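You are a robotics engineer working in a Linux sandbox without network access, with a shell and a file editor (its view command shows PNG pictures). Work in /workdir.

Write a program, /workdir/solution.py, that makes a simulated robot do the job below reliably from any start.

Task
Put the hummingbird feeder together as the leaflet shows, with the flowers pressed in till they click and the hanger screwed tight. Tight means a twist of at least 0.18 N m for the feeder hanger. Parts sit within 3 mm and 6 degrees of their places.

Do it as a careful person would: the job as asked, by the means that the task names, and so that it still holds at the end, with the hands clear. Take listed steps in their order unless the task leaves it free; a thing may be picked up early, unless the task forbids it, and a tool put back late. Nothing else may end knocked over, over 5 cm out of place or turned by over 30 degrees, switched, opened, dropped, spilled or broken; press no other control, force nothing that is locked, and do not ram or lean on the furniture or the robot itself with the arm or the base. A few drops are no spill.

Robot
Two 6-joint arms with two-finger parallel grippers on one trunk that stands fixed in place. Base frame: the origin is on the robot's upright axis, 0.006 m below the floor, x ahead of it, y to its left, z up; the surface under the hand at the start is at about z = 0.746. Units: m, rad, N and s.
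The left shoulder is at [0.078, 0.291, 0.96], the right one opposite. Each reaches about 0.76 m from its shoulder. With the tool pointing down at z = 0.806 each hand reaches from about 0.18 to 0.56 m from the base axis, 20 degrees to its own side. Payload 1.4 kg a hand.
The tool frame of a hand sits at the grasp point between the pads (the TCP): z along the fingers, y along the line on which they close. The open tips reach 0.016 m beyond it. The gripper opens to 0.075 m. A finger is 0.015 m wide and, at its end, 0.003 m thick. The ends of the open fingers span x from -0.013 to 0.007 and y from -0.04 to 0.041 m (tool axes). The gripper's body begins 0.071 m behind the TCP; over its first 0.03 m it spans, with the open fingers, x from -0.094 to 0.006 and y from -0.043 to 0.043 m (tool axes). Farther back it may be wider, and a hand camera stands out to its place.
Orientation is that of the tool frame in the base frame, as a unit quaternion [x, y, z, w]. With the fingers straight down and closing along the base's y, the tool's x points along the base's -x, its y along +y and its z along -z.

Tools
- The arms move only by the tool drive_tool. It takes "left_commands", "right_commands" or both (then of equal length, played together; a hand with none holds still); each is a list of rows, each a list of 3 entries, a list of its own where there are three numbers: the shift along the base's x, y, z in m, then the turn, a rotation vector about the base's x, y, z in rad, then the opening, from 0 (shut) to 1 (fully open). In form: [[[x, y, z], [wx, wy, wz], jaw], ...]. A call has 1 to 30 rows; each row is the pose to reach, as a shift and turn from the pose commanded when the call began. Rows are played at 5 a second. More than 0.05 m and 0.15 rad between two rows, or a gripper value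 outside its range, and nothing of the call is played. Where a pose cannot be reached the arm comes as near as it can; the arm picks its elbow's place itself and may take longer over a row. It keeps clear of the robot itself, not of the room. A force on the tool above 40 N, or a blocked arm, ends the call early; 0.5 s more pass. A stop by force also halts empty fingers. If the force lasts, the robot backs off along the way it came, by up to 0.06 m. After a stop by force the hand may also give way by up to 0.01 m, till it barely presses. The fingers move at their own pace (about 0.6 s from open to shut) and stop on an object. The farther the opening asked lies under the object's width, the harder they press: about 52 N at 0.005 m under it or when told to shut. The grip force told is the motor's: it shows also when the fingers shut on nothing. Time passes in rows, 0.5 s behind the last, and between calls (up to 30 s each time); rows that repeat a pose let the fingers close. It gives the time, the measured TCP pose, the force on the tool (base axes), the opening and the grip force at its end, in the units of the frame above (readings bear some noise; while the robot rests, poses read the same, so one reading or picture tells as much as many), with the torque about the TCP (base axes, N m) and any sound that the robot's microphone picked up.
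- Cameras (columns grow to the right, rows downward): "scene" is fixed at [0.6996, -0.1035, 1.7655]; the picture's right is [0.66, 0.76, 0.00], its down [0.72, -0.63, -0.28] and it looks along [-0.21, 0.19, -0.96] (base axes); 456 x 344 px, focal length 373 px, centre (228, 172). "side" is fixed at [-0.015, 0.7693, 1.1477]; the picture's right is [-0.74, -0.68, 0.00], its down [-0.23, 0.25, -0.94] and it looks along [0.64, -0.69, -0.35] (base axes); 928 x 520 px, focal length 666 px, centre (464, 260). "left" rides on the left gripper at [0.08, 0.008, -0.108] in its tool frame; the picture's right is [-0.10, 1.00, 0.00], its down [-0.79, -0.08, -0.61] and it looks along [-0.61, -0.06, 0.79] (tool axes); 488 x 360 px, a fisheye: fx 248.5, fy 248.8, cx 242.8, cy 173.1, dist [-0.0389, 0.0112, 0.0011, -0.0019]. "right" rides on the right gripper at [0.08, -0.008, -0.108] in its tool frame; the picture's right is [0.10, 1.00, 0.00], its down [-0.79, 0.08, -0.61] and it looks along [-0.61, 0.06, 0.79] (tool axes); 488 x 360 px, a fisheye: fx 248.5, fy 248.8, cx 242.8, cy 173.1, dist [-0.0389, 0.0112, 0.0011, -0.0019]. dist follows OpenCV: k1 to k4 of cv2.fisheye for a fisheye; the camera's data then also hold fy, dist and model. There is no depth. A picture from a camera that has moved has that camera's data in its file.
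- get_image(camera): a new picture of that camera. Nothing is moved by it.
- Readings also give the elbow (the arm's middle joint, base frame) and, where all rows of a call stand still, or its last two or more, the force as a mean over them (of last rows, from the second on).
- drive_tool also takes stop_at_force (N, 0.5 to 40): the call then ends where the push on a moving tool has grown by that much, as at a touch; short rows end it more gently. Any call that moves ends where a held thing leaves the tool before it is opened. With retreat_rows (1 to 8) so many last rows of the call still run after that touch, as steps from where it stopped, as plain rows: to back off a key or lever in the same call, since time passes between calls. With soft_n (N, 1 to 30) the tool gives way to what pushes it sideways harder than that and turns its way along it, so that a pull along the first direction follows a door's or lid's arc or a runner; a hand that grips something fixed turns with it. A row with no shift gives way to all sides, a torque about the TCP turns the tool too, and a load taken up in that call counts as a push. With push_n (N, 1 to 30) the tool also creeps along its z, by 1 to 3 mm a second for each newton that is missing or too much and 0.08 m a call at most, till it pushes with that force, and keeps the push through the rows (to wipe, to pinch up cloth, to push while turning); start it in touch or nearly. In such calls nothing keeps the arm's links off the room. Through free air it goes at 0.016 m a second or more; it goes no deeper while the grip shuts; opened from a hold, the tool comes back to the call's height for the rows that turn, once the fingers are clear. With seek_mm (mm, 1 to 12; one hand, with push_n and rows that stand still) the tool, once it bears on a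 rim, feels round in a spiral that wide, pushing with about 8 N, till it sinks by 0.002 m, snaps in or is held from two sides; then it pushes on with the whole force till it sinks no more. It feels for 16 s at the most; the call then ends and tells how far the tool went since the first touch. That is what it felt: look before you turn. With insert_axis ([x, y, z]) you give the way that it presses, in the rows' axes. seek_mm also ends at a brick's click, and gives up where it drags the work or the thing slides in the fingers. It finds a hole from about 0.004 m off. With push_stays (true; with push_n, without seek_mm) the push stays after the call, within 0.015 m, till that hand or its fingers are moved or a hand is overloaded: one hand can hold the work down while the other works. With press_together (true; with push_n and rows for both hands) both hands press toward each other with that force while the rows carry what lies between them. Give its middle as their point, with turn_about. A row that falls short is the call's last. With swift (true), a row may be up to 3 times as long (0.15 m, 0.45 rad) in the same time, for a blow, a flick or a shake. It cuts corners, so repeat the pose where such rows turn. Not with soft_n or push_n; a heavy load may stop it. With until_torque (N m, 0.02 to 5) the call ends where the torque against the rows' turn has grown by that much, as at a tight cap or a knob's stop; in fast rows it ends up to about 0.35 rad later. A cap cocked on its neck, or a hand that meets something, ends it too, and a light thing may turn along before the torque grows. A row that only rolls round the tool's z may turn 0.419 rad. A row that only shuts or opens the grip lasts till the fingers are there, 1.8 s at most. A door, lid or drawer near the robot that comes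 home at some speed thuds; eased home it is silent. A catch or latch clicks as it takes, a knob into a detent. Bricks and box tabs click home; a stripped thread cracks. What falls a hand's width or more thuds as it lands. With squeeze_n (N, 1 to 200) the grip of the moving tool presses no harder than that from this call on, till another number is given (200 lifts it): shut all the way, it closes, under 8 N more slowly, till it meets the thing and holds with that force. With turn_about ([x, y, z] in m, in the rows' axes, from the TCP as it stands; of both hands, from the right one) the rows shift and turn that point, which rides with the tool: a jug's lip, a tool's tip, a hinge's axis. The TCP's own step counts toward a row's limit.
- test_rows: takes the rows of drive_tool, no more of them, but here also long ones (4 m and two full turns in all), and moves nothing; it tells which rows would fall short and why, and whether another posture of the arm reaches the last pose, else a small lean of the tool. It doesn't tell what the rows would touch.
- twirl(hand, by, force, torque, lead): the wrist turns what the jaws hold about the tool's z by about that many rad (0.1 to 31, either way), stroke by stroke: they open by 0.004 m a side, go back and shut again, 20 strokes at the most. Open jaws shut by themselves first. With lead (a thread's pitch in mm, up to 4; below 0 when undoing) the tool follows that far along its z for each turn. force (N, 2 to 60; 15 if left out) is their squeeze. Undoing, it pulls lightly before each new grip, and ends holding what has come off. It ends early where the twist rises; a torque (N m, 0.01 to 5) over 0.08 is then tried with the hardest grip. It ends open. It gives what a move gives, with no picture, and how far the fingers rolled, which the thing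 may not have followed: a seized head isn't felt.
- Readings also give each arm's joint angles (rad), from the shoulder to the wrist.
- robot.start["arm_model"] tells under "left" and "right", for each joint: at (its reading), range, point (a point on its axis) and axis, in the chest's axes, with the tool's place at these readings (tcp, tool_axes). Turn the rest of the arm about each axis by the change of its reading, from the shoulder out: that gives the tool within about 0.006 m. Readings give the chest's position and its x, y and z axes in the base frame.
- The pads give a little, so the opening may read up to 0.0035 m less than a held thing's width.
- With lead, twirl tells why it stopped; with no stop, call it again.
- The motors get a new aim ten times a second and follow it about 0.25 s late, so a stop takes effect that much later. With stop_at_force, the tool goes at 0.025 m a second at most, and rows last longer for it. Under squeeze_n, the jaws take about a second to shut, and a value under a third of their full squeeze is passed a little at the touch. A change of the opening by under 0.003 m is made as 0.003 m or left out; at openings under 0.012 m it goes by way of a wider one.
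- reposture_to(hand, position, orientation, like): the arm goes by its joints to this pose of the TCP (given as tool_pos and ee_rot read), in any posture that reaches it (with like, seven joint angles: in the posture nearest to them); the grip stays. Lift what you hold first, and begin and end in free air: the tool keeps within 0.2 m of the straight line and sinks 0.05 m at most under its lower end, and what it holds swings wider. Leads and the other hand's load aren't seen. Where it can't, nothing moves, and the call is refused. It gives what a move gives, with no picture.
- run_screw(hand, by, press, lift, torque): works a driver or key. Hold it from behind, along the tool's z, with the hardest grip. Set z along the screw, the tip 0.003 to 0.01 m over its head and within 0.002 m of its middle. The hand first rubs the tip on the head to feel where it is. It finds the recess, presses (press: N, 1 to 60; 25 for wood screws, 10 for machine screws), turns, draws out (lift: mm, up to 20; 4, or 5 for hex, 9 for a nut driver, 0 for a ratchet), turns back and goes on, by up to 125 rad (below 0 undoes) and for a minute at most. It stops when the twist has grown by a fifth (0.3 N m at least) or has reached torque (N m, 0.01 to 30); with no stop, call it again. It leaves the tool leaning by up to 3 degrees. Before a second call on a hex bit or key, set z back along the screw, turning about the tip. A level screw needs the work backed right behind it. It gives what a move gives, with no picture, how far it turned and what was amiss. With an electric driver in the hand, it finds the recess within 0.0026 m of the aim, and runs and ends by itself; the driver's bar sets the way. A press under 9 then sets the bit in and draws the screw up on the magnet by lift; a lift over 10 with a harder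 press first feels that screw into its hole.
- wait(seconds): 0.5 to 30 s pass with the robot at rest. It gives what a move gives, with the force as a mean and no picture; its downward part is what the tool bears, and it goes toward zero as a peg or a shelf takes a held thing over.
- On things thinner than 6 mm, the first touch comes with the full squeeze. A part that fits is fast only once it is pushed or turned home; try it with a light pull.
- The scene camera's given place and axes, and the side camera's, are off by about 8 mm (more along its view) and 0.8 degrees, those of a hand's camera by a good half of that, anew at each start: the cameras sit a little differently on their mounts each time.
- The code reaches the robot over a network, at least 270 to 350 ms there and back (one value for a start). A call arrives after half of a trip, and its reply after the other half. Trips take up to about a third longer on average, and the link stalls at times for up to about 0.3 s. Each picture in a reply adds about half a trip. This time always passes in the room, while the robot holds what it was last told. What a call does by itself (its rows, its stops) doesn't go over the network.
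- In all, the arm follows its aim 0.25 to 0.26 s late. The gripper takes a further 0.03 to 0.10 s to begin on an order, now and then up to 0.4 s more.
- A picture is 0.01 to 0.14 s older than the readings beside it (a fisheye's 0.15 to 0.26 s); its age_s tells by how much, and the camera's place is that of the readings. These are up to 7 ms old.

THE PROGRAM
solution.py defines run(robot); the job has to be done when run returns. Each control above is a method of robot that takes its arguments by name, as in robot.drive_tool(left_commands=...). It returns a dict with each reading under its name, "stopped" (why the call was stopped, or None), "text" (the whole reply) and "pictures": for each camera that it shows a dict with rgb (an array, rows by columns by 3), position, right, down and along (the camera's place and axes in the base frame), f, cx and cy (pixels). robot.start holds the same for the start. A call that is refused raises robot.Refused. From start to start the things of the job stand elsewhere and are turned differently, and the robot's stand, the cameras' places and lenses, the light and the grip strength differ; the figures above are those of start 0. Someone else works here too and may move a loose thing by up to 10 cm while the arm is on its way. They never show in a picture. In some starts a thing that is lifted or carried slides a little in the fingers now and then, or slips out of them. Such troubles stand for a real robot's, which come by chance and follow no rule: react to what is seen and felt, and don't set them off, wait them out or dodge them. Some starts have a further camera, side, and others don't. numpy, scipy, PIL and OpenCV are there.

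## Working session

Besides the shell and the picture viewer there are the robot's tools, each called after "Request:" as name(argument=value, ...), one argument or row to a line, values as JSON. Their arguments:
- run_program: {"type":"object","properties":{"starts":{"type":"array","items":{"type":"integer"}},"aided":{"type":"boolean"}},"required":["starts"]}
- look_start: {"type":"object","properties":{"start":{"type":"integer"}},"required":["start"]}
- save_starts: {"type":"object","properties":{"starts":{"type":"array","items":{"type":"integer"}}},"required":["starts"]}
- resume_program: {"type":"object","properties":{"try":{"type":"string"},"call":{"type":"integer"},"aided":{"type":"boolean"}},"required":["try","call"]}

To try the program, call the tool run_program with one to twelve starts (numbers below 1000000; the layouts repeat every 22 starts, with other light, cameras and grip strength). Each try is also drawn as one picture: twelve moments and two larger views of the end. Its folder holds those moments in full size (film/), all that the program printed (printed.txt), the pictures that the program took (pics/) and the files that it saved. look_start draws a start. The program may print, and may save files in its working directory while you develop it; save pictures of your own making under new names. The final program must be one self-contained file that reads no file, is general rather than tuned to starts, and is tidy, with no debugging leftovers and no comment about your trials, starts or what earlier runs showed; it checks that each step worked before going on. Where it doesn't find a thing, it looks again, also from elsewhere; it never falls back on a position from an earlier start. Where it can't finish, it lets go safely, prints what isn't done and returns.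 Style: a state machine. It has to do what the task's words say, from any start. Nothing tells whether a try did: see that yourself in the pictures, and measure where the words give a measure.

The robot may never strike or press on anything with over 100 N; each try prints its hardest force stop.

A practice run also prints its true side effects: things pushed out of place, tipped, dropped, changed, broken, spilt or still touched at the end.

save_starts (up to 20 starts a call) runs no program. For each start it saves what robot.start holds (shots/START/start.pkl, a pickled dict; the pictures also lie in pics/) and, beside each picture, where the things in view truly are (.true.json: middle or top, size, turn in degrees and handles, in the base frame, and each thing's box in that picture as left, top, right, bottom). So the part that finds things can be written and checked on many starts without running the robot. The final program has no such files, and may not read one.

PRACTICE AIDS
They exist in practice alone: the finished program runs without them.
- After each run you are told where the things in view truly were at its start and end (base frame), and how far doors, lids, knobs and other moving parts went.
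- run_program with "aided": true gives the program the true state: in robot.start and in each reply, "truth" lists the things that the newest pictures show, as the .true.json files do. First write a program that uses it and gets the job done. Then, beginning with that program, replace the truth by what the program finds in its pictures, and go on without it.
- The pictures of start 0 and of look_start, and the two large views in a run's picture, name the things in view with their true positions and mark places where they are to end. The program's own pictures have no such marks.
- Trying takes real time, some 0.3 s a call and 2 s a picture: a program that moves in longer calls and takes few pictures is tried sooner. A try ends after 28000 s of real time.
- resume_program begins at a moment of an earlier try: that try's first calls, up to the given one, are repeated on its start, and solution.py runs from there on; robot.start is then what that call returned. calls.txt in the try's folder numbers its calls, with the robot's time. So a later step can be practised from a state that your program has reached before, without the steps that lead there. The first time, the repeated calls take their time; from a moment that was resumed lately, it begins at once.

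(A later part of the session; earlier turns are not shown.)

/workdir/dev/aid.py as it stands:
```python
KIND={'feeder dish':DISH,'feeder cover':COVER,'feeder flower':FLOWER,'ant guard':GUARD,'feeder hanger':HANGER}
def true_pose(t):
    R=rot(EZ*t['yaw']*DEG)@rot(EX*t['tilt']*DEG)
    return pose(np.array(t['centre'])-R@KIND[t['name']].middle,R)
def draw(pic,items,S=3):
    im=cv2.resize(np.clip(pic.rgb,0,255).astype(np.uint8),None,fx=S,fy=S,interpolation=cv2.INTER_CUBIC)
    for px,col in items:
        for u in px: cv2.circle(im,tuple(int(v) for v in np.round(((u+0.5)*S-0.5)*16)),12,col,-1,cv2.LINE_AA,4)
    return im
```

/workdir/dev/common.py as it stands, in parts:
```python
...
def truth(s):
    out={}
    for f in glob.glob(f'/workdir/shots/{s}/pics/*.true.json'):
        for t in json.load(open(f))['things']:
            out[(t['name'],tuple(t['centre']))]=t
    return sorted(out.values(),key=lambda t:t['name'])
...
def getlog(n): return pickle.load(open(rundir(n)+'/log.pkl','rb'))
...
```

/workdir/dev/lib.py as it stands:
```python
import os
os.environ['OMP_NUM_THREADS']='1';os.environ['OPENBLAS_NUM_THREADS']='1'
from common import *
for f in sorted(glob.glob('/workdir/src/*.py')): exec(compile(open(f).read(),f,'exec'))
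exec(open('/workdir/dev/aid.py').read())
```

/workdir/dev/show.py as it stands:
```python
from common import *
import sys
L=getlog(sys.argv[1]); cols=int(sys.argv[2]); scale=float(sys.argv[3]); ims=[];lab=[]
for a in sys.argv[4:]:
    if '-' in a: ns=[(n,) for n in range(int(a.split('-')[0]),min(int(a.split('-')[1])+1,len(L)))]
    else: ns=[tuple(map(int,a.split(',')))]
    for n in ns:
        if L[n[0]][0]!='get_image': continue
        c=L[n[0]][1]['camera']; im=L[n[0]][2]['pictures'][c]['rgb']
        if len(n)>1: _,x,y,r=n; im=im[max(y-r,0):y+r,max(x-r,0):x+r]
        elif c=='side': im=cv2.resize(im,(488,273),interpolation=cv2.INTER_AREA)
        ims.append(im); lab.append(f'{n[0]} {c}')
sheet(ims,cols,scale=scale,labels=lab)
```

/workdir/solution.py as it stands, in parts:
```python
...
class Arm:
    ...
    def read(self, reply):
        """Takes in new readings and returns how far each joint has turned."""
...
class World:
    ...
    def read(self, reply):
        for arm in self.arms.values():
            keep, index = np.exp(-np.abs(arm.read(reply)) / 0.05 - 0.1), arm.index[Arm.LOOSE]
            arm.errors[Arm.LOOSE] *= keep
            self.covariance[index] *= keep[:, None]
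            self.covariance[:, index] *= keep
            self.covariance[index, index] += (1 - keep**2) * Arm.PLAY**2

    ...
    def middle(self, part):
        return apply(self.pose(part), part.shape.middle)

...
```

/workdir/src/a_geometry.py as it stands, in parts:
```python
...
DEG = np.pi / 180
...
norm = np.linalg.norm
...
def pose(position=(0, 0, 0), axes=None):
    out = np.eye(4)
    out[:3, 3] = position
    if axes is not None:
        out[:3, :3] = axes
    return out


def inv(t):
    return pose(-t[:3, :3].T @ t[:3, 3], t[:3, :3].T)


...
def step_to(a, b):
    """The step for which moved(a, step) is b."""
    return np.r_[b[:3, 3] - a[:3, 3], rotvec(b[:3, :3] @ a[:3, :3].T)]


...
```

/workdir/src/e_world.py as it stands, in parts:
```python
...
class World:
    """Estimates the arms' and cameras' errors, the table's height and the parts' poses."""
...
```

```bash
cd /workdir; grep -E '^(5[3-9]|6[0-9]) ' runs/009_start21/o.txt | cut -c1-150 | grep see; grep -v '  see' runs/009_start1/o.txt | sed 's/array//g' | cut -c1-190 | sed -n '14,200p'
```

```text
54   see a:0.06/3/0.7 f:0.82/17/1.0
56   see a:0.51/46/1.0 f:0.65/44/1.0
59   see a:0.59/47/1.0 f:0.62/40/1.0
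62   see a:0.51/43/1.0 f:0.53/12/1.0
64   see d:0.68/3/0.5 c:0.70/3/0.6 f:0.42/8/1.0 a:0.84/1/1.0 f:0.84/1/1.0 f:0.62/0/1.0 h:0.62/1/1.0
68   see d:0.61/4/0.4 c:0.64/3/0.7 a:0.87/0/1.0 f:0.58/7/0.8 f:0.76/1/1.0 f:0.59/0/1.0 h:0.60/2/1.0
46 released {}
48 cover true [477.  77. 770.] tilt 0 yaw -90.0 est-true [ 0.6  0.1 -0.9] tilt 0.0 dish true [477.  77. 772.] tilt 0 yaw -88.0 est-true [ 0.5  0.3 -0.5] tilt 0.0 [ 0.1 -0.2 22.6]
48 pick right 0.0 25.0 7.671876438848936e-05 0.5231395795901833 0.07849335670471191
59 before ant guard true [ 425. -314.  740.] tilt 0 yaw -163.0 est-true [-2.  -1.3 -1. ] tilt 0.0 [ 1.  -1.4  0.8] [-0.1 -0.1 -0.1]
60 gripped 45.6 60.1 None
62 lifted ant guard true [ 424. -313.  769.] tilt 0 yaw -164.0 est-true [-1.6 -2.  -0.3] tilt 0.3 [ 0.   0.6 -0.9] 45.6
62 release True 45.0 25.0 -0.03312968892725734 [0.48 0.08 0.8 ]
66 ant guard true [476.  78. 827.] tilt 0 yaw -119.0 est-true [ 1.1 -0.1 -1.4] tilt 0.1 dish true [477.  77. 772.] tilt 0 yaw -88.0 est-true [-0.1  0.1 -0.5] tilt 0.0
67 76 [-0.7  0.1  0.3] [-0.  -0.   0.1] [ 0.6 -0.2 -0.1] {}
68 64 [-0.1  0.9  2.5] [ 0.1 -0.2  0.1] [ 0.4 -0.2  0.3] {}
69 53 [-0.1  0.5  1.1] [ 0.  -0.1 -0. ] [-0.7 -0.5  1. ] {}
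70 released {}
72 ant guard true [476.  78. 794.] tilt 0 yaw -119.0 est-true [-0.3 -0.4 -0.3] tilt 0.7 dish true [477.  78. 772.] tilt 0 yaw -88.0 est-true [-0.3 -0.2 -0.5] tilt 0.0 [-1.  -0.  54.7]
72 pick right 43.60997453137586 50.0 101.96938248235844 9.950711190906297 1.2467854022979736
82 before hanger true [ 405. -104.  741.] tilt 102 yaw -45.0 est-true [-0.8  0.6 -0.5] tilt 101.9 [-0.3  0.1 -5.5] [-0.3  0.5  0.2]
83 gripped 27.0 59.8 None
85 lifted hanger true [ 406. -104.  766.] tilt 101 yaw -47.0 est-true [-1.7 -0.3 -0.7] tilt 100.7 [ 0.7 -1.2 -1.1] 27.0
85 release False -45.0 -35.0 14.999999999999998 [ 0.4  -0.05  0.75]
87 hanger true [398. -44. 788.] tilt 16 yaw -133.0 est-true [-0.1  0.3  0.6] tilt 15.7
90 down [3.2 0.8 6.9] [-0.2 -0.5 -0.2] [-0.2  0.4  5.4] {}
91 released {}
93 put hanger true [406. -53. 768.] tilt 0 yaw -134.0 est-true [-7.4  8.3  0.2] tilt 0.0
93 pick left -119.99999999999999 0.0 0.0 1.5679245981783996 0.04339241981506348
104 before hanger true [406. -53. 768.] tilt 0 yaw -134.0 est-true [0. 0. 0.] tilt 0.0 [-0.5 -0.9  2.4] [-0.2 -0.2 -0. ]
105 gripped 26.4 59.9 None
107 lifted hanger true [406. -52. 796.] tilt 0 yaw -133.0 est-true [-0.3  0.5 -1. ] tilt 0.2 [ 0.   0.1 -1.2] 26.4
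107 release True 45.0 0.0 -0.032048248086140145 [0.48 0.08 0.81]
114 hanger true [476.  79. 854.] tilt 0 yaw 49.0 est-true [ 1.2 -0.8 -0.2] tilt 0.3 dish true [477.  78. 772.] tilt 0 yaw -88.0 est-true [ 0.1 -0.5 -0.7] tilt 0.1
116 touch [ 0.  -0.9 73.5] [-0.  0.  0.] [0.1 1.  1.3] hanger true [476.  78. 841.] tilt 0 yaw 49.0 est-true [ 1.1 -1.4  0.3] tilt 0.1 []
119 0 30 4 [-0.4 -0.  72.5] [0.2 0.1 0.3] [-0.21  0.88  2.83] [-0.11 -0.02  0.04] None [] (([477.,  79., 841.]), -11.0, 0) (([477.,  79., 772.]), -89.0, 0)
121 0 -30 4 [ 1.7 -2.3 72.2] [-0.2 -0.3  0.1] [ 1.36 -1.4   2.85] [0.07 0.02 0.  ] None [] (([479.,  75., 841.]), -73.0, 0) (([479.,  75., 772.]), -95.0, 0)
123 0 -90 4 [ 1.5 -1.9 72.3] [-0.4 -0.1  0.1] [ 0.84 -0.57  2.97] [0.   0.07 0.04] None [] (([478.,  74., 841.]), -133.0, 0) (([478.,  74., 772.]), -97.0, 0)
137 1 30 4 [-0.3  1.4 72.3] [0.1 0.4 0.2] [-1.17  0.37  4.89] [0.   0.02 0.02] None [] (([477.,  75., 841.]), 167.0, 0) (([477.,  75., 772.]), -97.0, 0)
139 1 -30 4 [ 1.3 -1.  72.4] [ 0.  -0.3 -0.1] [ 1.85 -1.35  4.58] [-0.04  0.17  0.02] None [] (([479.,  72., 840.]), 106.0, 0) (([479.,  72., 772.]), -100.0, 0)
141 1 -90 4 [ 1.4 -2.  71.8] [-0.2 -0.3 -0. ] [ 0.93 -0.28  4.4 ] [-0.14 -0.06 -0.02] None [] (([479.,  72., 840.]), 46.0, 0) (([479.,  72., 772.]), -100.0, 0)
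152 2 30 4 [ 1.3  2.3 72. ] [ 0.3 -0.2  0.1] [0.64 0.75 4.89] [-0.07  0.11  0.02] None [] (([480.,  72., 840.]), -15.0, 0) (([480.,  72., 772.]), -103.0, 0)
154 2 -30 4 [ 2.9 -0.3 72.3] [ 0.  -0.6  0.1] [ 0.97 -0.39  1.92] [ 0.05  0.13 -0.01] None [] (([481.,  68., 840.]), -75.0, 0) (([481.,  68., 772.]), -108.0, 0)
156 2 -90 4 [ 2.4 -3.5 71. ] [-0.8 -0.5 -0.4] [ 0.87 -0.77  3.02] [0.04 0.21 0.02] None [] (([480.,  68., 840.]), -135.0, 0) (([481.,  68., 772.]), -109.0, 0)
167 3 30 4 [ 1.8  5.  72.1] [ 0.1 -0.8  0.7] [0.8  0.3  5.88] [0.1  0.04 0.03] None [] (([483.,  67., 840.]), 165.0, 0) (([483.,  67., 772.]), -114.0, 0)
169 3 -30 4 [-0.1  0.2 69. ] [-0.2 -0.3  0. ] [-0.8   0.7   3.44] [-0.06 -0.01  0.02] None [] (([484.,  65., 840.]), 104.0, 0) (([484.,  65., 772.]), -118.0, 0)
171 3 -90 4 [ 2.1 -4.  70.2] [-0.6 -0.2 -0.1] [ 2.07 -1.34  3.31] [0.11 0.18 0.  ] None [] (([481.,  63., 839.]), 44.0, 0) (([481.,  63., 772.]), -121.0, 0)
182 4 30 4 [-0.4  2.6 69.7] [0.4 0.2 0.2] [-1.27  1.05  3.61] [ 0.01 -0.04  0.06] None [] (([477.,  66., 839.]), -18.0, 0) (([477.,  66., 772.]), -124.0, 0)
184 4 -30 4 [ 2.5  0.7 69.9] [-0.  -0.5  0.2] [ 1.59 -0.11  3.26] [0.03 0.19 0.02] None [] (([480.,  63., 839.]), -78.0, 0) (([480.,  63., 772.]), -127.0, 0)
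186 4 -90 4 [ 1.9 -2.4 68.3] [-0.6 -0.2 -0.1] [ 1.2  -1.16  3.78] [0.03 0.   0.02] None [] (([479.,  63., 839.]), -138.0, 0) (([479.,  63., 772.]), -130.0, 0)
197 5 30 4 [-1.8  2.2 68.2] [0.3 0.7 0.3] [-2.23  1.46  3.29] [-0.12 -0.06  0.02] None [] (([475.,  63., 839.]), 161.0, 0) (([475.,  63., 772.]), -136.0, 0)
199 5 -30 4 [-0.8  4.4 68.9] [0.9 0.5 0.3] [-0.04 -0.18  3.61] [ 0.04 -0.13  0.02] None [] (([476.,  62., 839.]), 101.0, 0) (([476.,  62., 772.]), -137.0, 0)
201 5 -90 4 [ 0.6 -0.6 67. ] [-0.1 -0.   0.3] [ 1.47 -0.75  2.68] [-0.13 -0.16  0.01] None [] (([476.,  63., 838.]), 41.0, 0) (([476.,  63., 772.]), -138.0, 0)
214 6 30 9 [-0.9  2.4 65.8] [0.3 0.6 0.8] [-2.3   1.41  8.13] [-0.09 -0.09  0.07] None [] (([475.,  63., 838.]), -19.0, 0) (([475.,  63., 772.]), -160.0, 0)
216 6 -30 9 [-1.8  0.4 65.5] [0.1 0.4 0.6] [ 0.2  -0.2   8.49] [-0.03  0.03  0.12] None [] (([474.,  62., 838.]), -79.0, 0) (([474.,  62., 772.]), 142.0, 0)
218 6 -90 9 [-0.3  1.  64.4] [0.1 0.4 0.9] [ 1.55 -0.05  8.59] [0.02 0.03 0.04] None [] (([475.,  65., 838.]), -138.0, 0) (([475.,  65., 772.]), 83.0, 0)
232 7 30 14 [10.2 -5.3 61. ] [-1.6 -1.8  2. ] [ 0.51 -0.21 12.75] [-0.1  -0.08  0.15] None [] (([483.,  64., 838.]), 164.0, 0) (([483.,  64., 772.]), 25.0, 0)
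234 7 -30 14 [  1.6 -15.7  61.2] [-4.3  0.   1.4] [ 0.48 -1.03 12.91] [-0.24  0.41  0.11] None [] (([475.,  49., 838.]), 103.0, 0) (([475.,  49., 772.]), -36.0, 0)
236 7 -90 14 [-18.2 -10.6  61.1] [-2.7  4.3  0.6] [-0.81 -2.29 12.67] [0.08 0.35 0.05] None [] (([451.,  51., 838.]), 42.0, 0) (([452.,  51., 772.]), -97.0, 0)
250 8 30 19 [ 9.5 -3.8 57.6] [-2.  -1.2  2.8] [-0.6   0.73 17.47] [-0.17 -0.09  0.18] None [] (([478.,  71., 838.]), -8.0, 0) (([478.,  71., 772.]), -146.0, 0)
252 8 -30 19 [  3.4 -18.6  57.3] [-5.4 -0.   2.1] [ 1.   -1.33 17.54] [-0.32  0.37  0.19] None [] (([475.,  52., 838.]), -69.0, 0) (([475.,  52., 772.]), 154.0, 0)
254 8 -90 19 [-19.3 -16.9  57.3] [-4.6  5.1  1.4] [-1.38 -2.11 18.31] [-0.07  0.24  0.18] None [] (([448.,  47., 838.]), -129.0, 0) (([448.,  47., 772.]), 93.0, 0)
268 9 30 24 [ 3.7  0.6 53.8] [0.1 0.  2.8] [-1.27  0.52 24.99] [ 0.08 -0.56  0.3 ] None [] (([468.,  76., 838.]), 180.0, 0) (([468.,  76., 772.]), 47.0, 0)
270 9 -30 24 [-1.8 -0.8 54.2] [-0.6  0.5  2.7] [ 0.07  0.08 24.11] [ 0.   -0.08  0.28] None [] (([464.,  76., 838.]), 120.0, 0) (([464.,  76., 772.]), -12.0, 0)
272 9 -90 24 [-4.5  2.1 53. ] [-0.2  1.5  2.6] [ 0.21 -0.35 24.4 ] [ 0.26 -0.05  0.27] None [] (([463.,  77., 838.]), 59.0, 0) (([463.,  77., 772.]), -72.0, 0)
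286 10 30 29 [-1.1 -0.7 44.4] [0.5 0.9 3.7] [-0.7  -0.46 29.83] [ 0.14 -0.34  0.4 ] None [] (([458.,  72., 838.]), 61.0, 0) (([458.,  72., 772.]), -70.0, 0)
288 10 -30 29 [-2.4 -1.1 48.3] [-0.3  0.8  3.6] [ 0.53 -0.65 29.53] [ 0.15 -0.03  0.35] None [] (([455.,  74., 838.]), 1.0, 0) (([455.,  74., 772.]), -130.0, 0)
290 10 -90 29 [-6.4  2.5 45.8] [0.1 1.6 2.7] [ 1.31 -1.01 29.34] [0.38 0.18 0.34] None [] (([453.,  78., 838.]), -60.0, 0) (([453.,  78., 772.]), 170.0, 0)
304 11 30 32 [ 3.  -1.3 36.6] [0.2 0.  3.8] [-0.52  0.52 33.42] [-0.1  -0.31  0.46] None [] (([453.,  68., 838.]), 27.0, 0) (([453.,  68., 772.]), -99.0, 0)
306 11 -30 32 [-6.4 -6.3 37.1] [-1.   1.2  3.3] [ 0.36 -0.8  32.75] [0.07 0.24 0.3 ] None [] (([442.,  67., 838.]), -34.0, 0) (([442.,  67., 772.]), -160.0, 0)
308 11 -90 32 [-13.   -0.7  37.2] [-0.1  2.7  3.1] [-0.86  0.44 33.09] [-0.32 -0.2   0.38] None [] (([438.,  74., 838.]), -94.0, 0) (([438.,  74., 772.]), 141.0, 0)
```

```bash
cd /workdir; grep -v '  see' runs/009_start14/o.txt | sed 's/array//g' | cut -c1-190 | sed -n '16,80p' | grep -E '^[0-9]'
```

```text
48 pick left -29.999999999999996 29.999999999999996 -0.005549317411993979 0.9153967609699878 0.0679929256439209
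55 before ant guard true [590.   0. 742.] tilt 0 yaw 169.0 est-true [1.1 0.2 0.2] tilt 0.0 [0.3 0.8 0.3] [0.1 0.2 0.1]
56 gripped 46.0 57.5 None
58 lifted ant guard true [588.   0. 768.] tilt 1 yaw 169.0 est-true [1.3 1.5 0.5] tilt 0.6 [-0.4  0.3 -0.8] 46.0
58 release True -14.999999999999998 29.999999999999996 -0.02675128529747219 [0.42 0.16 0.8 ]
62 ant guard true [421. 158. 829.] tilt 0 yaw -176.0 est-true [-0.4  2.4 -0.3] tilt 0.2 dish true [421. 159. 775.] tilt 0 yaw -107.0 est-true [-0.7  1.  -0.3] tilt 0.1
63 76 [0.2 0.6 1.1] [0.1 0.2 0.3] [-1.1 -0.6  0.8] {}
64 64 [-0.1  1.7  0.7] [-0.   0.1  0.4] [-0.9  0.   0.6] {}
65 53 [0.7 0.9 0.6] [0.  0.1 0.4] [-0.3  0.6  1.5] {}
66 released {}
68 ant guard true [422. 158. 796.] tilt 0 yaw -176.0 est-true [-1.5  1.9  0.3] tilt 0.5 dish true [421. 159. 775.] tilt 0 yaw -107.0 est-true [-0.3  0.9 -0.3] tilt 0.1 [-0.2 -0.  54.1]
68 pick right 21.790235202901915 50.0 101.75802204601202 7.831090661294732 1.1357550621032715
77 before hanger true [345. -30. 743.] tilt 102 yaw -67.0 est-true [-0.1  0.7  0.6] tilt 101.9 [ 0.2 -0.7  0.7] [-0.1 -0.  -0.2]
78 gripped 27.0 57.6 None
80 lifted hanger true [343. -31. 770.] tilt 101 yaw -68.0 est-true [-0.1 -0.3  0.1] tilt 101.1 [ 0.6 -0.1 -0.2] 27.0
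80 release False -29.999999999999996 -35.0 14.999999999999998 [ 0.34 -0.01  0.75]
82 hanger true [338.  -7. 798.] tilt 16 yaw -120.0 est-true [-0.2  0.   0.4] tilt 15.8
85 down [ 0.7 -1.4  0.6] [-0.  -0.3  0.1] [-2.2 -1.7  2.1] {}
86 released {}
88 put hanger true [343. -13. 771.] tilt 0 yaw -119.0 est-true [-8.4  5.1  0.4] tilt 0.0
88 pick left -45.0 0.0 0.0 0.33436200751143264 0.04141569137573242
95 before hanger true [343. -13. 771.] tilt 0 yaw -119.0 est-true [-0.2  0.2 -0. ] tilt 0.0 [-0.1 -0.  -1.5] [ 0.   0.4 -0. ]
96 gripped 26.2 57.8 None
98 lifted hanger true [344. -12. 798.] tilt 1 yaw -119.0 est-true [-1.3  0.5 -0. ] tilt 0.2 [-0.5 -0.8 -0.8] 26.2
98 release True -14.999999999999998 0.0 -0.036706531903042315 [0.42 0.16 0.82]
102 hanger true [422. 159. 856.] tilt 1 yaw -3.0 est-true [-1.   0.4  0.6] tilt 0.2 dish true [421. 159. 775.] tilt 0 yaw -107.0 est-true [-0.3  0.  -0.1] tilt 0.1
104 touch [-0.6  0.4 73.4] [ 0.1  0.  -0. ] [-0.1  0.2  1.8] hanger true [421. 159. 844.] tilt 1 yaw -3.0 est-true [-0.9  0.5  0.8] tilt 0.1 []
107 0 30 10 [-1.7  1.8 71. ] [0.1 0.5 0.5] [-0.02 -0.65 10.48] [ 0.03 -0.01  0.01] None [] (([420., 160., 844.]), -62.0, 0) (([420., 160., 775.]), -107.0, 0)
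109 0 -30 10 [-1.5  1.6 71. ] [0.4 0.7 0.5] [0.21 0.12 9.02] [-0.07 -0.03  0.  ] None [] (([420., 160., 843.]), -121.0, 0) (([420., 160., 775.]), -107.0, 0)
111 0 -90 10 [-1.2  1.4 70.9] [ 0.1  0.5 -0.1] [ 1.29 -0.66  8.12] [0.08 0.13 0.  ] None [] (([420., 160., 843.]), 178.0, 0) (([420., 160., 775.]), -107.0, 0)
123 1 30 10 [-1.5  1.5 70.4] [0.  0.4 0.4] [-0.92 -0.54 10.08] [ 0.16 -0.05 -0.02] None [] (([418., 162., 843.]), 120.0, 0) (([418., 162., 775.]), -106.0, 0)
125 1 -30 10 [-1.9  2.3 70.5] [0.4 0.5 0.4] [-0.13 -0.03  9.28] [ 0.03 -0.14 -0.03] None [] (([418., 162., 843.]), 60.0, 0) (([418., 162., 775.]), -106.0, 0)
127 1 -90 10 [-0.6  2.9 70.4] [0.3 0.1 0.7] [-0.53 -0.68  9.66] [-0.09 -0.3   0.02] None [] (([418., 162., 843.]), 0.0, 0) (([418., 162., 775.]), -106.0, 0)
137 2 30 10 [-2.  2. 70.] [0.1 0.6 0.8] [-0.74 -0.39 10.15] [ 0.05 -0.1   0.01] None [] (([416., 163., 843.]), -59.0, 0) (([416., 163., 775.]), -106.0, 0)
139 2 -30 10 [-2.4  2.4 70.2] [0.3 0.8 0.6] [-1.45 -0.36  9.59] [ 0.15 -0.27 -0.05] None [] (([416., 163., 842.]), -119.0, 0) (([416., 163., 775.]), -106.0, 0)
141 2 -90 10 [-1.5  3.1 69.9] [0.5 0.2 0.8] [ 0.25 -0.31  9.96] [-0.04 -0.2   0.03] None [] (([416., 163., 842.]), -178.0, 0) (([416., 163., 775.]), -106.0, 0)
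152 3 30 10 [-1.1  2.2 69.5] [0.2 0.3 0.3] [-1.4   0.01  9.86] [ 0.   -0.09 -0.04] None [] (([417., 163., 842.]), 121.0, 0) (([417., 163., 775.]), -106.0, 0)
154 3 -30 10 [-0.1  2.1 69.8] [0.1 0.1 0.4] [-0.07  0.6   7.79] [-0.09 -0.06  0.02] None [] (([417., 163., 842.]), 61.0, 0) (([417., 163., 775.]), -106.0, 0)
156 3 -90 10 [ 0.9  1.5 69.7] [-0.  -0.   0.2] [ 1.78 -0.39  8.89] [0.01 0.2  0.07] None [] (([417., 163., 842.]), 1.0, 0) (([417., 163., 775.]), -106.0, 0)
168 4 30 10 [-1.   1.1 68.9] [-0.1  0.6  0.2] [ 0.85 -0.83 10.79] [ 0.04  0.05 -0.03] None [] (([416., 164., 842.]), -59.0, 0) (([416., 164., 775.]), -106.0, 0)
170 4 -30 10 [-1.2  1.4 68.9] [0.3 0.5 0.2] [1.14 0.   9.74] [-0.07  0.08  0.01] None [] (([416., 164., 841.]), -119.0, 0) (([416., 164., 775.]), -106.0, 0)
172 4 -90 10 [-0.3  1.5 68.8] [0.7 0.4 0.6] [-0.68  0.44  8.97] [-0.17 -0.39 -0.01] None [] (([416., 164., 841.]), -178.0, 0) (([416., 164., 775.]), -106.0, 0)
182 5 30 10 [-1.3  1.7 68.8] [0.1 0.4 0.5] [ 0.05 -1.64 10.75] [0.29 0.02 0.02] None [] (([415., 165., 841.]), 122.0, 0) (([415., 165., 775.]), -107.0, 0)
184 5 -30 10 [-1.6  1.9 68.8] [0.4 0.7 0.5] [-0.88 -0.19  8.4 ] [ 0.16 -0.33  0.02] None [] (([416., 165., 841.]), 62.0, 0) (([415., 165., 775.]), -107.0, 0)
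186 5 -90 10 [-0.3  2.5 68.8] [0.5 0.  1.5] [0.29 0.16 8.68] [-0.04 -0.13  0.08] None [] (([416., 166., 841.]), 3.0, 0) (([416., 166., 775.]), -108.0, 0)
197 6 30 15 [ 1.6  5.  68. ] [0.3 0.4 1.6] [ 0.03 -0.3  14.19] [ 0.14 -0.07  0.1 ] None [] (([419., 171., 841.]), -56.0, 0) (([419., 171., 775.]), -157.0, 0)
199 6 -30 15 [-2.   4.9 68.1] [0.7 0.9 1.5] [-0.54  0.55 12.03] [ 0.11 -0.27  0.09] None [] (([416., 171., 841.]), -116.0, 0) (([416., 171., 775.]), 144.0, 0)
201 6 -90 15 [ 2.2  7.7 68.1] [ 1.2 -0.1  1.6] [ 1.16  0.34 12.17] [0.05 0.08 0.15] None [] (([420., 173., 841.]), -176.0, 0) (([420., 173., 775.]), 84.0, 0)
214 7 30 20 [-20.9  19.6  30.8] [ 4.8  5.3 -0.2] [-0.28  1.04  2.39] [ 0.07  0.05 -0.01] None [] (([380., 153., 841.]), -160.0, 0) (([380., 153., 775.]), 100.0, 0)
216 7 -30 20 [-23.    5.2  31.1] [0.9 6.5 0.7] [ 0.57 -0.02  2.18] [0.04 0.07 0.06] None [] (([361., 147., 841.]), 173.0, 0) (([361., 147., 775.]), 73.0, 0)
218 7 -90 20 [-36.4   4.7  30.5] [0.4 9.7 0.9] [ 0.22 -0.9   3.03] [0.12 0.09 0.03] None [] (([337., 160., 841.]), 148.0, 0) (([337., 160., 775.]), 48.0, 0)
228 8 30 25 [-34.6   7.2   1.6] [2.6 7.5 0.3] [-2.04 -1.46 11.68] [0.19 0.03 0.06] None [] (([342., 220., 849.]), 86.0, 11) (([331., 225., 784.]), -14.0, 11)
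230 8 -30 25 [-46.   18.8   2.5] [ 4.1 10.8  1.9] [-2.42  1.64  9.8 ] [ 0.08 -0.14  0.09] None [] (([398., 242., 849.]), 21.0, 10) (([398., 254., 784.]), -78.0, 10)
232 8 -90 25 [-49.1  28.7   5.2] [ 5.8 11.1  3.4] [-0.2   1.95 11.64] [ 0.06 -0.3   0.13] None [] (([442., 210., 841.]), -36.0, 0) (([442., 210., 775.]), -136.0, 0)
244 9 30 30 [ 3.9  2.6 -6.5] [ 0.4 -0.6  1.3] [ 0.89 -0.16 23.18] [-0.03 -0.04  0.08] None [] (([414., 240., 849.]), 55.0, 11) (([409., 252., 784.]), -44.0, 11)
246 9 -30 30 [-0.9 -0.4 -6.9] [-0.7  0.4  0.9] [ 1.36 -0.16 22.78] [-0.12 -0.08  0.1 ] None [] (([478., 207., 850.]), -5.0, 11) (([486., 218., 785.]), -104.0, 11)
248 9 -90 30 [-1.7  4.7 -7.6] [-0.5  1.   1. ] [ 4.12  0.29 20.45] [-0.11  0.08  0.02] None [] (([486., 138., 850.]), -65.0, 12) (([500., 137., 785.]), -165.0, 12)
262 10 30 32 [ -5.4   8.  -16.6] [1.3 1.3 0.6] [ 0.39  1.36 30.85] [-0.09 -0.34  0.06] None [] (([407., 261., 841.]), 47.0, 0) (([407., 261., 775.]), -53.0, 0)
264 10 -30 32 [  1.3   8.2 -13.7] [0.3 0.6 1.4] [ 2.51  1.97 29.72] [-0.25 -0.04  0.07] None [] (([494., 228., 841.]), -12.0, 0) (([494., 229., 775.]), -112.0, 0)
266 10 -90 32 [  2.    5.6 -16.6] [0.2 0.4 1. ] [ 3.36  1.11 27.46] [-0.2   0.22  0.06] None [] (([508., 134., 841.]), -72.0, 0) (([509., 135., 775.]), -172.0, 0)
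280 11 30 32 [ -2.8  -6.5 -24. ] [-2.4  1.2  3.3] [-0.78 -2.43 31.02] [ 0.24 -0.32  0.04] None [] (([392., 243., 842.]), 52.0, 1) (([391., 243., 775.]), -48.0, 1)
282 11 -30 32 [-13.3 -12.  -21.5] [-4.1  3.9  3.5] [ 0.41 -2.75 30.46] [ 0.1  -0.06  0.06] None [] (([467., 217., 842.]), -7.0, 1) (([469., 217., 776.]), -108.0, 1)
284 11 -90 32 [-28.   -4.4 -25.3] [-2.8  6.9  2.8] [-0.56 -2.97 31.74] [ 0.02 -0.15  0.06] None [] (([481., 142., 845.]), -68.0, 5) (([483., 136., 779.]), -168.0, 5)
287 Traceback (most recent call last):
```

```bash
cd /workdir
cat > dev/replay.py <<'E'
"""replay.py RUN [solution]: runs a program against a recorded log (tolerant of differing drive counts)."""
import os
os.environ['OMP_NUM_THREADS']='1';os.environ['OPENBLAS_NUM_THREADS']='1'
from common import *
import sys
class End(BaseException): pass
class Replay:
    replay=True
    class Refused(Exception): pass
    def __init__(s,L,ns,upto=10**9):
        s.L=L; s.i=0; s.start=L[0][2]; s.last=dict(s.start,stopped=None); s.ns=ns; s.upto=upto; s.W=None
        init=ns['World'].__init__
        def hook(w,st): init(w,st); s.W=s.W or w
        ns['World'].__init__=hook
    def step(s):
        s.i+=1
        if s.i>=min(len(s.L),s.upto+1): raise End()
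        return s.L[s.i]
    def get_image(s,camera):
        while True:
            n,k,r=s.step()
            if n=='get_image':
                if k['camera']==camera: return r
            elif not isinstance(r,str): s.W.read(r); s.last=r
    def drive_tool(s,**k):
        if s.i+1>=len(s.L) or s.L[s.i+1][0]!='get_image':
            r=s.step()[2]
            if isinstance(r,str): raise s.Refused(r)
            s.last=r
        return s.last
    wait=drive_tool
def program(path):
    ns={}; exec(compile(open(path).read(),path,'exec'),ns); return ns
def play(run,ns,upto=10**9):
    R=Replay(getlog(run),ns,upto); ns['RP']=R
    try: ns['run'](R)
    except End: pass
    return R
if __name__=='__main__':
    play(sys.argv[1],program(sys.argv[3] if len(sys.argv)>3 else '/workdir/solution.py'),int(sys.argv[2]) if len(sys.argv)>2 else 10**9)
E
cp solution.py dev/sol009.py; cd dev; cat > t2.py <<'E'
from replay import *
ns=program('sol009.py'); np.set_printoptions(precision=1,suppress=True,linewidth=200)
rep=ns['Lab'].report
def report(s,F):
    rep(s,F); W=s.world; T=[t for t in truth(21) if t['name'] in ns['KIND']]
    print('      ',' '.join(p.shape.name[0]+str(min(((W.middle(p)-t['centre'])*1e3 for t in T),key=np.linalg.norm)[:2]) for p in W.parts),s.L.errors[:11]*1e3); return F
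ns['Lab'].report=report
play('009_start21',ns,68)
E
python3 t2.py | grep -E 'see|^    ' | cut -c1-230; ls ../runs/009_start21
```

```text
3   see d:0.96/2/1.0 c:0.97/0/1.0 a:0.93/0/1.0
       d[-0.5  0.5] c[ 0.1 -0.5] a[-0.3  0.2] f[0. 0.] f[0. 0.] f[0. 0.] f[0. 0.] f[0. 0.] h[-0.  0.] [  0.   8.   8.   0.   0.   0.   0.   0.  -2.   0. -21.]
9   see d:0.85/3/0.9 c:0.97/1/1.0 a:0.68/5/0.5 f:0.83/3/1.0
       d[-0.8  0.9] c[ 0.8 -0.2] a[ 0.1 -0.1] f[0. 0.] f[ 0.2 -0.4] f[0. 0.] f[0. 0.] f[0. 0.] h[-0.  0.] [ -2.    1.    4.8 -46.1  -8.3  32.4  -6.7  -0.2  -2.4  -0.2 -28. ]
11   see d:0.81/2/0.9 c:0.96/3/0.6 a:0.83/4/1.0
       d[-0.8  0.9] c[ 1.3 -0.1] a[ 0.3 -0.8] f[0. 0.] f[0.2 0.3] f[0. 0.] f[0. 0.] f[0. 0.] h[-0.  0.] [ -8.   10.4  -6.6 -49.3  -7.1  23.4 -11.5  -0.   -1.6   0.2 -23.4]
13   see d:0.79/5/0.8 c:0.98/1/0.3 a:0.88/0/0.6 f:0.87/6/1.0 f:0.71/0/1.0
       d[-0.5  0.5] c[ 0.6 -0. ] a[ 0.7 -0.6] f[0. 0.] f[ 0.5 -0.1] f[0. 0.] f[-0.   0.1] f[0. 0.] h[-0.  0.] [ -6.2  10.5  -6.1 -55.2  -7.2  29.8 -13.    0.4  -0.8   2.1 -19.6]
20   see d:0.87/2/1.0 c:0.76/4/0.5 a:0.49/0/1.0 f:0.67/4/1.0 h:0.62/1/1.0 f:0.58/8/1.0 f:0.58/0/1.0
       d[-0.6  0.9] c[0.5 0.4] a[ 0.6 -0.2] f[0. 0.] f[0.4 0.2] f[0. 0.] f[0.1 0.4] f[-1. -0.] h[-0.4 -0.7] [ -6.3   9.8  -5.6 -55.3  -7.2  30.  -13.    0.7  -0.9   1.9 -19.2]
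22   see d:0.84/1/0.6 c:0.81/2/0.5 f:0.87/0/1.0 h:0.64/2/1.0 a:0.00/0/0.2 f:0.69/3/1.0 f:0.65/1/1.0 f:0.71/7/1.0
       d[-0.6  0.7] c[ 0.7 -0. ] a[ 0.6 -0.5] f[-0.7  0.3] f[0.3 0.4] f[0. 0.] f[0.  0.2] f[-0.4  0.4] h[-0.3  0.3] [ -4.7   8.3  -3.9 -56.4  -7.1  30.3 -12.6   1.2  -1.2   1.5 -19.4]
24   see d:0.83/8/0.7 c:0.74/1/1.0 f:0.73/0/0.4 f:0.64/2/1.0 f:0.61/0/1.0 f:0.64/1/1.0
       d[-0.6  0.8] c[ 0.7 -0.1] a[ 0.6 -0.5] f[-0.9  0.4] f[0.2 0.8] f[0. 0.] f[-0.2  0.2] f[-0.2  0.5] h[-0.4  0.7] [ -3.7   7.   -3.1 -56.2  -7.2  30.3 -12.3   1.7  -1.4   1.3 -19.4]
27   see c:0.85/4/0.9 a:0.83/1/0.3
       d[-0.6  0.8] c[0.7 0.2] a[ 0.6 -0.4] f[-0.9  0.4] f[0.1 0.7] f[0. 0.] f[-0.1  0.3] f[-0.2  0.5] h[-0.3  0.7] [ -2.7   4.6  -0.  -60.8  -6.2  33.1 -12.2   1.6   0.    1.2 -19.6]
29   see c:0.77/5/0.9
       d[-0.6  0.8] c[0.8 0.2] a[ 0.6 -0.4] f[-0.9  0.4] f[0.1 0.7] f[0. 0.] f[-0.1  0.3] f[-0.2  0.5] h[-0.4  0.7] [ -2.6   4.    0.6 -60.7  -5.8  33.2 -12.    1.5  -0.    1.1 -19.2]
35   see c:0.69/1/0.8
       d[-0.6  0.8] c[0.8 0.2] a[ 0.6 -0.4] f[-0.9  0.4] f[0.1 0.8] f[0. 0.] f[-0.1  0.3] f[-0.2  0.5] h[-0.4  0.7] [ -2.4   2.2   0.3 -59.7  -5.6  33.2 -11.8   1.5  -0.3   1.2 -18.5]
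38   see c:0.65/1/0.9 a:0.77/1/0.2
       d[-0.6  0.8] c[-4.3 -0.5] a[ 0.5 -0.4] f[-0.9  0.4] f[0.1 0.8] f[0. 0.] f[-0.1  0.3] f[-0.2  0.5] h[-0.4  0.7] [ -2.4   2.2   0.2 -59.6  -5.6  33.2 -11.8   1.5  -0.3   1.2 -18.5]
40   see c:0.67/1/0.9 d:0.80/7/0.2 f:0.97/0/0.2
       d[-0.6  0.8] c[-1.7  4.9] a[ 0.5 -0.4] f[-0.9  0.4] f[0.1 0.8] f[0. 0.] f[-0.1  0.3] f[-0.2  0.5] h[-0.4  0.7] [ -2.4   2.2   0.2 -59.5  -5.6  33.2 -11.8   1.5  -0.3   1.2 -18.5]
46   see d:0.82/7/0.2 c:0.72/0/0.9 a:0.86/0/0.4 f:0.71/1/0.8 f:0.72/1/1.0 f:0.79/0/1.0
       d[-0.7  0.9] c[-1.2  0.2] a[ 0.5 -0.4] f[-0.7  0.4] f[0.  0.8] f[0. 0.] f[-0.1  0.3] f[-0.2  0.5] h[-0.3  0.6] [ -2.4   2.3   2.  -61.4  -5.4  32.6 -11.8   1.5   0.1   0.4 -18.2]
52   see d:0.75/1/0.6 c:0.84/2/0.8 a:0.87/0/1.0 f:0.76/0/1.0 f:0.63/0/1.0 f:0.74/0/1.0
       d[-0.1  0.1] c[-1.1 -0. ] a[ 0.6 -0.3] f[-0.8  0.3] f[-0.   0.9] f[0. 0.] f[-0.1  0.3] f[-0.2  0.4] h[-0.3  0.5] [ -2.3   2.7   3.7 -63.2  -5.6  32.6 -11.8   1.6   0.4   0.5 -18.3]
54   see a:0.06/3/0.7 f:0.82/17/1.0
       d[0.2 1.3] c[-0.8  1.2] a[0.7 1.2] f[0.1 1.5] f[0.3 1.7] f[ -4.1 -10.9] f[0.5 1.5] f[0.6 1.4] h[0.8 1.7] [ -4.5   0.    2.7 -64.2  -7.3  32.1 -11.7   2.1   0.7   2.  -18.1]
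56   see a:0.51/46/1.0 f:0.65/44/1.0
       d[0.2 1.3] c[-0.8  1.2] a[0.7 1.2] f[0.1 1.5] f[0.3 1.7] f[ -4.1 -10.9] f[0.5 1.5] f[0.6 1.4] h[0.8 1.7] [ -4.5   0.    2.7 -64.2  -7.3  32.1 -11.7   2.1   0.7   2.  -18.1]
59   see a:0.59/47/1.0 f:0.62/40/1.0
       d[0.2 1.3] c[-0.8  1.2] a[0.7 1.2] f[0.1 1.5] f[0.3 1.7] f[ -4.1 -10.9] f[0.5 1.5] f[0.6 1.4] h[0.8 1.7] [ -4.5   0.    2.7 -64.2  -7.3  32.1 -11.7   2.1   0.7   2.  -18.1]
62   see a:0.51/43/1.0 f:0.53/12/1.0
       d[0.2 1.3] c[-0.8  1.2] a[0.7 1.2] f[0.1 1.5] f[0.3 1.7] f[ -5.5 -12.1] f[0.5 1.5] f[0.6 1.4] h[0.8 1.7] [ -4.5   0.    2.7 -64.2  -7.3  32.1 -11.7   2.1   0.7   2.  -18.1]
64   see d:0.68/3/0.5 c:0.70/3/0.6 f:0.42/8/1.0 a:0.84/1/1.0 f:0.84/1/1.0 f:0.62/0/1.0 h:0.62/1/1.0
       d[0.4 1.4] c[-0.9  1.3] a[0.8 1.4] f[0.1 1.4] f[0.3 1.9] f[ 31.6 -29.8] f[0.6 1.5] f[0.6 1.3] h[0.5 1.6] [ -4.7  -0.2   4.5 -66.7  -7.4  31.7 -11.7   2.2   1.2   1.8 -17.8]
68   see d:0.61/4/0.4 c:0.64/3/0.7 a:0.87/0/1.0 f:0.58/7/0.8 f:0.76/1/1.0 f:0.59/0/1.0 h:0.60/2/1.0
       d[0.5 1.5] c[-0.9  1.4] a[0.8 1.4] f[0.1 1.4] f[0.2 1.9] f[ 31.  -30.6] f[0.6 1.5] f[0.6 1.3] h[0.6 1.6] [ -4.6  -0.5   4.  -66.   -7.1  31.5 -11.9   2.1   0.9   1.5 -17.9]
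calls.txt
film
film.png
log.pkl
o.txt
pics
printed.txt
solution.py
```

```bash
cd /workdir/dev; python3 show.py 009_start21 3 1 52-64
```

```text
(no output)
```

View /workdir/dev/a.png

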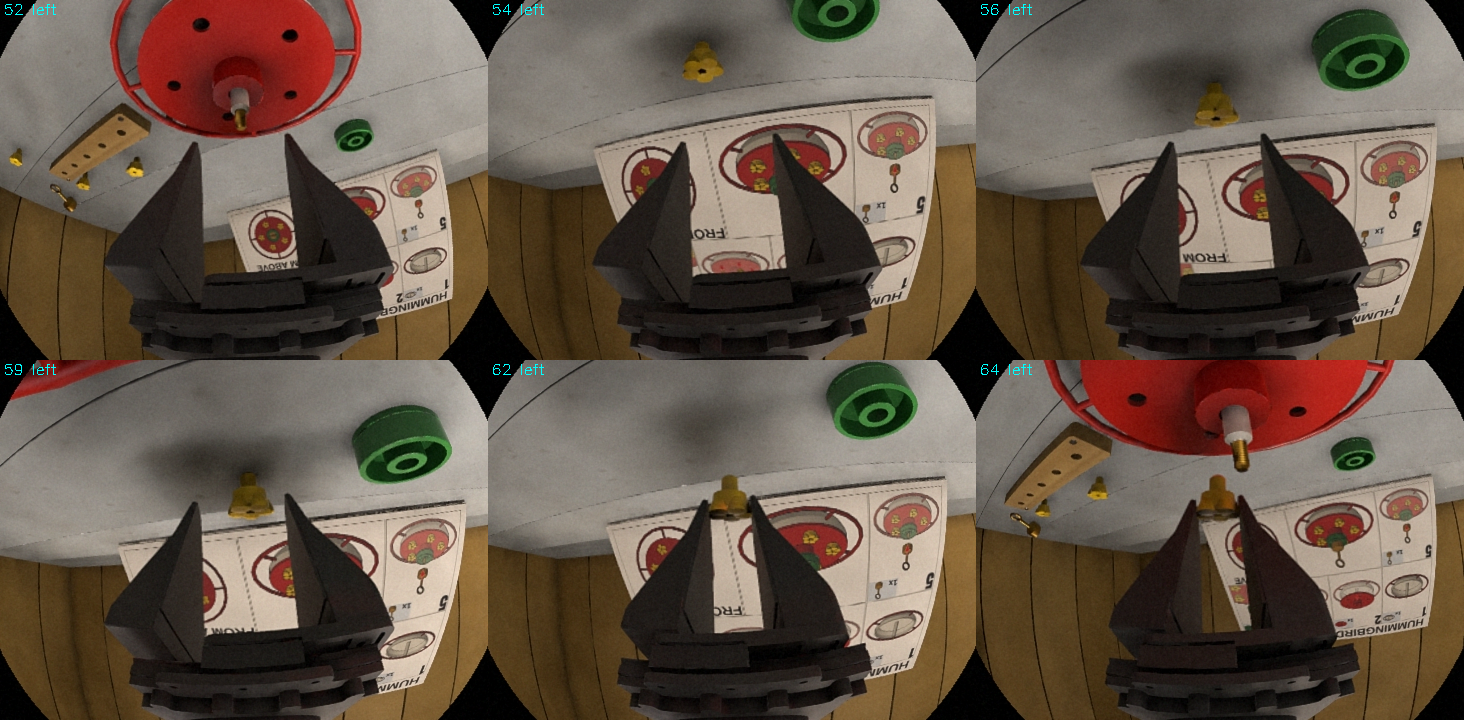

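```bash
cd /workdir/dev; cat > t3.py <<'E'
from lib import *
import sys
for run in sys.argv[1:]:
    L=getlog(run); W=World(L[0][2]); out=[]
    for i,(n,k,r) in enumerate(L[1:],1):
        if isinstance(r,str): continue
        if n!='get_image': W.read(r); t=r['t']; rows=len(k.get('left_commands',k.get('right_commands',[]))); dt=t-globals().get('tp',0); tp=t; continue
        c=k['camera']
        if c in W.arms:
            a=W.arms[c]; d=r['pictures'][c]; g=pose(d['position'],Rotation.from_matrix(np.array([d['right'],d['down'],d['along']]).T).as_matrix())
            s=step_to(a.reading,g@inv(a.given_mount))
            if norm(s[:3])>.0004: out.append(f"{i}:{norm(s[:3])*1e3:.1f}mm/{norm(s[3:])/DEG:.1f}d rows{rows} dt{dt:.1f}")
    print(run,out)
print(L[53][1]); print(L[53][2]['text'][:900]); print(L[54][2]['text'][:300],{k:v for k,v in L[54][2]['pictures']['left'].items() if k!='rgb'})
E
python3 t3.py 009_start1 009_start14 009_start21 | sed -E 's/([0-9]\.[0-9]{3})[0-9]+/\1/g'
```

```text
009_start1 ['5:0.6mm/0.1d rows2 dt2.1', '7:0.4mm/0.1d rows2 dt1.9', '9:0.4mm/0.1d rows10 dt3.3', '38:0.7mm/0.2d rows7 dt2.3', '42:0.5mm/0.1d rows7 dt2.8', '48:0.5mm/0.0d rows11 dt3.1', '53:1.8mm/0.1d rows8 dt3.0', '62:0.4mm/0.1d rows7 dt2.2', '64:2.3mm/0.3d rows17 dt4.9', '66:0.4mm/0.1d rows7 dt2.9', '76:0.5mm/0.1d rows8 dt3.0', '85:0.4mm/0.1d rows8 dt2.3', '87:0.5mm/0.1d rows24 dt6.4', '96:0.5mm/0.0d rows23 dt5.5', '98:0.4mm/0.1d rows8 dt3.0', '104:0.5mm/0.1d rows2 dt1.2', '107:0.5mm/0.1d rows7 dt2.2', '109:0.6mm/0.1d rows29 dt7.4', '146:0.4mm/0.1d rows1 dt1.0', '161:0.4mm/0.1d rows1 dt1.0', '206:0.5mm/0.1d rows1 dt1.0', '313:0.6mm/0.2d rows1 dt1.0']
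009_start14 ['5:0.4mm/0.1d rows2 dt2.6', '9:0.5mm/0.1d rows9 dt3.4', '11:0.4mm/0.2d rows7 dt4.2', '13:0.7mm/0.2d rows9 dt3.3', '27:0.7mm/0.2d rows13 dt3.7', '29:0.6mm/0.2d rows8 dt3.1', '35:0.7mm/0.2d rows2 dt1.3', '38:0.8mm/0.2d rows7 dt2.3', '40:0.7mm/0.1d rows13 dt4.2', '42:0.8mm/0.1d rows7 dt3.1', '48:0.5mm/0.1d rows11 dt3.1', '50:0.4mm/0.1d rows12 dt4.2', '52:0.4mm/0.1d rows8 dt3.2', '60:0.6mm/0.2d rows12 dt4.1', '62:0.4mm/0.2d rows7 dt2.9', '68:0.8mm/0.2d rows11 dt3.1', '71:0.5mm/0.1d rows16 dt4.1', '77:0.6mm/0.2d rows2 dt1.3', '84:0.4mm/0.1d rows4 dt2.4', '91:0.5mm/0.1d rows22 dt5.4', '93:0.5mm/0.2d rows8 dt3.2', '98:0.8mm/0.0d rows7 dt2.3', '100:1.0mm/0.2d rows19 dt5.4', '104:0.7mm/0.2d rows11 dt3.8', '116:0.6mm/0.1d rows1 dt1.2', '132:0.9mm/0.2d rows1 dt1.1', '146:0.7mm/0.2d rows1 dt1.1', '161:0.8mm/0.2d rows1 dt1.1', '177:0.5mm/0.2d rows1 dt1.1', '191:0.6mm/0.2d rows1 dt1.0', '206:0.6mm/0.2d rows1 dt1.1', '223:0.5mm/0.2d rows1 dt1.2', '237:0.9mm/0.2d rows1 dt1.1', '253:1.0mm/0.3d rows1 dt1.3', '271:0.8mm/0.2d rows1 dt1.1']
009_start21 ['9:0.6mm/0.1d rows9 dt3.4', '16:0.6mm/0.1d rows2 dt1.3', '18:0.7mm/0.1d rows2 dt2.1', '20:0.5mm/0.1d rows12 dt3.9', '22:0.8mm/0.2d rows7 dt3.2', '24:0.7mm/0.2d rows9 dt3.4', '27:2.1mm/0.4d rows13 dt3.7', '29:0.5mm/0.1d rows8 dt3.1', '56:0.8mm/0.1d rows8 dt3.3', '62:1.8mm/0.0d rows7 dt2.2', '64:0.5mm/0.3d rows10 dt3.7', '68:0.9mm/0.2d rows2 dt1.2', '75:1.4mm/0.2d rows11 dt3.9', '98:0.6mm/0.1d rows8 dt3.1', '101:1.0mm/0.2d rows2 dt1.3', '104:0.6mm/0.2d rows7 dt2.3', '106:0.4mm/0.2d rows14 dt4.4', '109:1.1mm/0.2d rows2 dt1.3', '116:1.3mm/0.1d rows9 dt3.5', '121:1.6mm/0.2d rows6 dt2.1', '138:0.8mm/0.1d rows7 dt3.0', '155:0.6mm/0.1d rows6 dt2.1', '161:0.5mm/0.1d rows13 dt3.5', '165:0.6mm/0.1d rows6 dt2.8', '170:0.6mm/0.1d rows13 dt4.3',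 '172:0.6mm/0.2d rows8 dt3.3', '179:1.0mm/0.3d rows6 dt2.1', '182:1.2mm/0.2d rows11 dt3.1', '190:0.4mm/0.1d rows2 dt1.3', '193:1.4mm/0.1d rows7 dt2.3', '207:1.0mm/0.2d rows6 dt2.2']
{'left_commands': [[[-0.002, 0.001, -0.007], [0.012, 0.020, 0.004], 0.613], [[0.030, -0.004, -0.009], [0.003, -0.013, 0.046], 0.613], [[0.060, -0.011, -0.012], [-0.008, -0.048, 0.083], 0.613], [[0.089, -0.017, -0.016], [-0.020, -0.083, 0.121], 0.613], [[0.116, -0.021, -0.020], [-0.034, -0.118, 0.159], 0.613], [[0.140, -0.024, -0.026], [-0.048, -0.153, 0.196], 0.613], [[0.162, -0.026, -0.032], [-0.063, -0.187, 0.234], 0.613], [[0.177, -0.026, -0.037], [-0.075, -0.214, 0.262], 0.613], [[0.187, -0.028, -0.029], [-0.093, -0.252, 0.273], 0.613], [[0.187, -0.028, -0.029], [-0.093, -0.252, 0.273], 0.613]]}
t: 93.0
left_tool_pos: [0.656, 0.089, 0.824]
left_ee_rot: [0.137, 0.936, -0.035, 0.323]
left_wrist_force: [-0.4, 0.6, -0.4]
left_moment: [-0.01, -0.03, -0.01]
left_grip_width: 0.047
left_grasp_force: 0.0
left_joint angles: [0.354, 1.225, 0.0, 0.62, 0.639, 1.634, 0.042]
left_elbow: [0.312, 0.207, 1.05]
right_tool_pos: [0.283, -0.411, 0.960]
right_ee_rot: [0.229, 0.967, -0.056, 0.096]
right_wrist_force: [-0.2, 0.7, 0.2]
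right_moment: [0.04, 0.02, -0.03]
right_grip_width: 0.075
right_grasp_force: 0.1
right_joint angles: [-0.421, -0.112, 0.0, 1.993, 1.051, 1.646, 0.038]
right_elbow: [0.051, -0.296, 1.221]
left joints allow a turn about the tool's z of: [2.094, -1.92]
chest position: [-0.000, -0.000, 0.96]
chest axes: [[1.0, 0.0, 0.0], [0.0, 1.0, 0.0], [0.0, 0.0, 1.0]]
taken {'position': array([0.534 , 0.130, 0.860]), 'right': array([0.349, 0.933, 0.082]), 'down': array([ 0.208, -0.163,  0.964]), 'along': array([ 0.913, -0.32  , -0.251]), 'f': 248.5, 'cx': 242.8, 'cy': 173.1, 'fy': 248.8, 'dist': array([-0.038,  0.011,  0.001, -0.001]), 'model': 'fisheye', 'age_s': 0.213}
```

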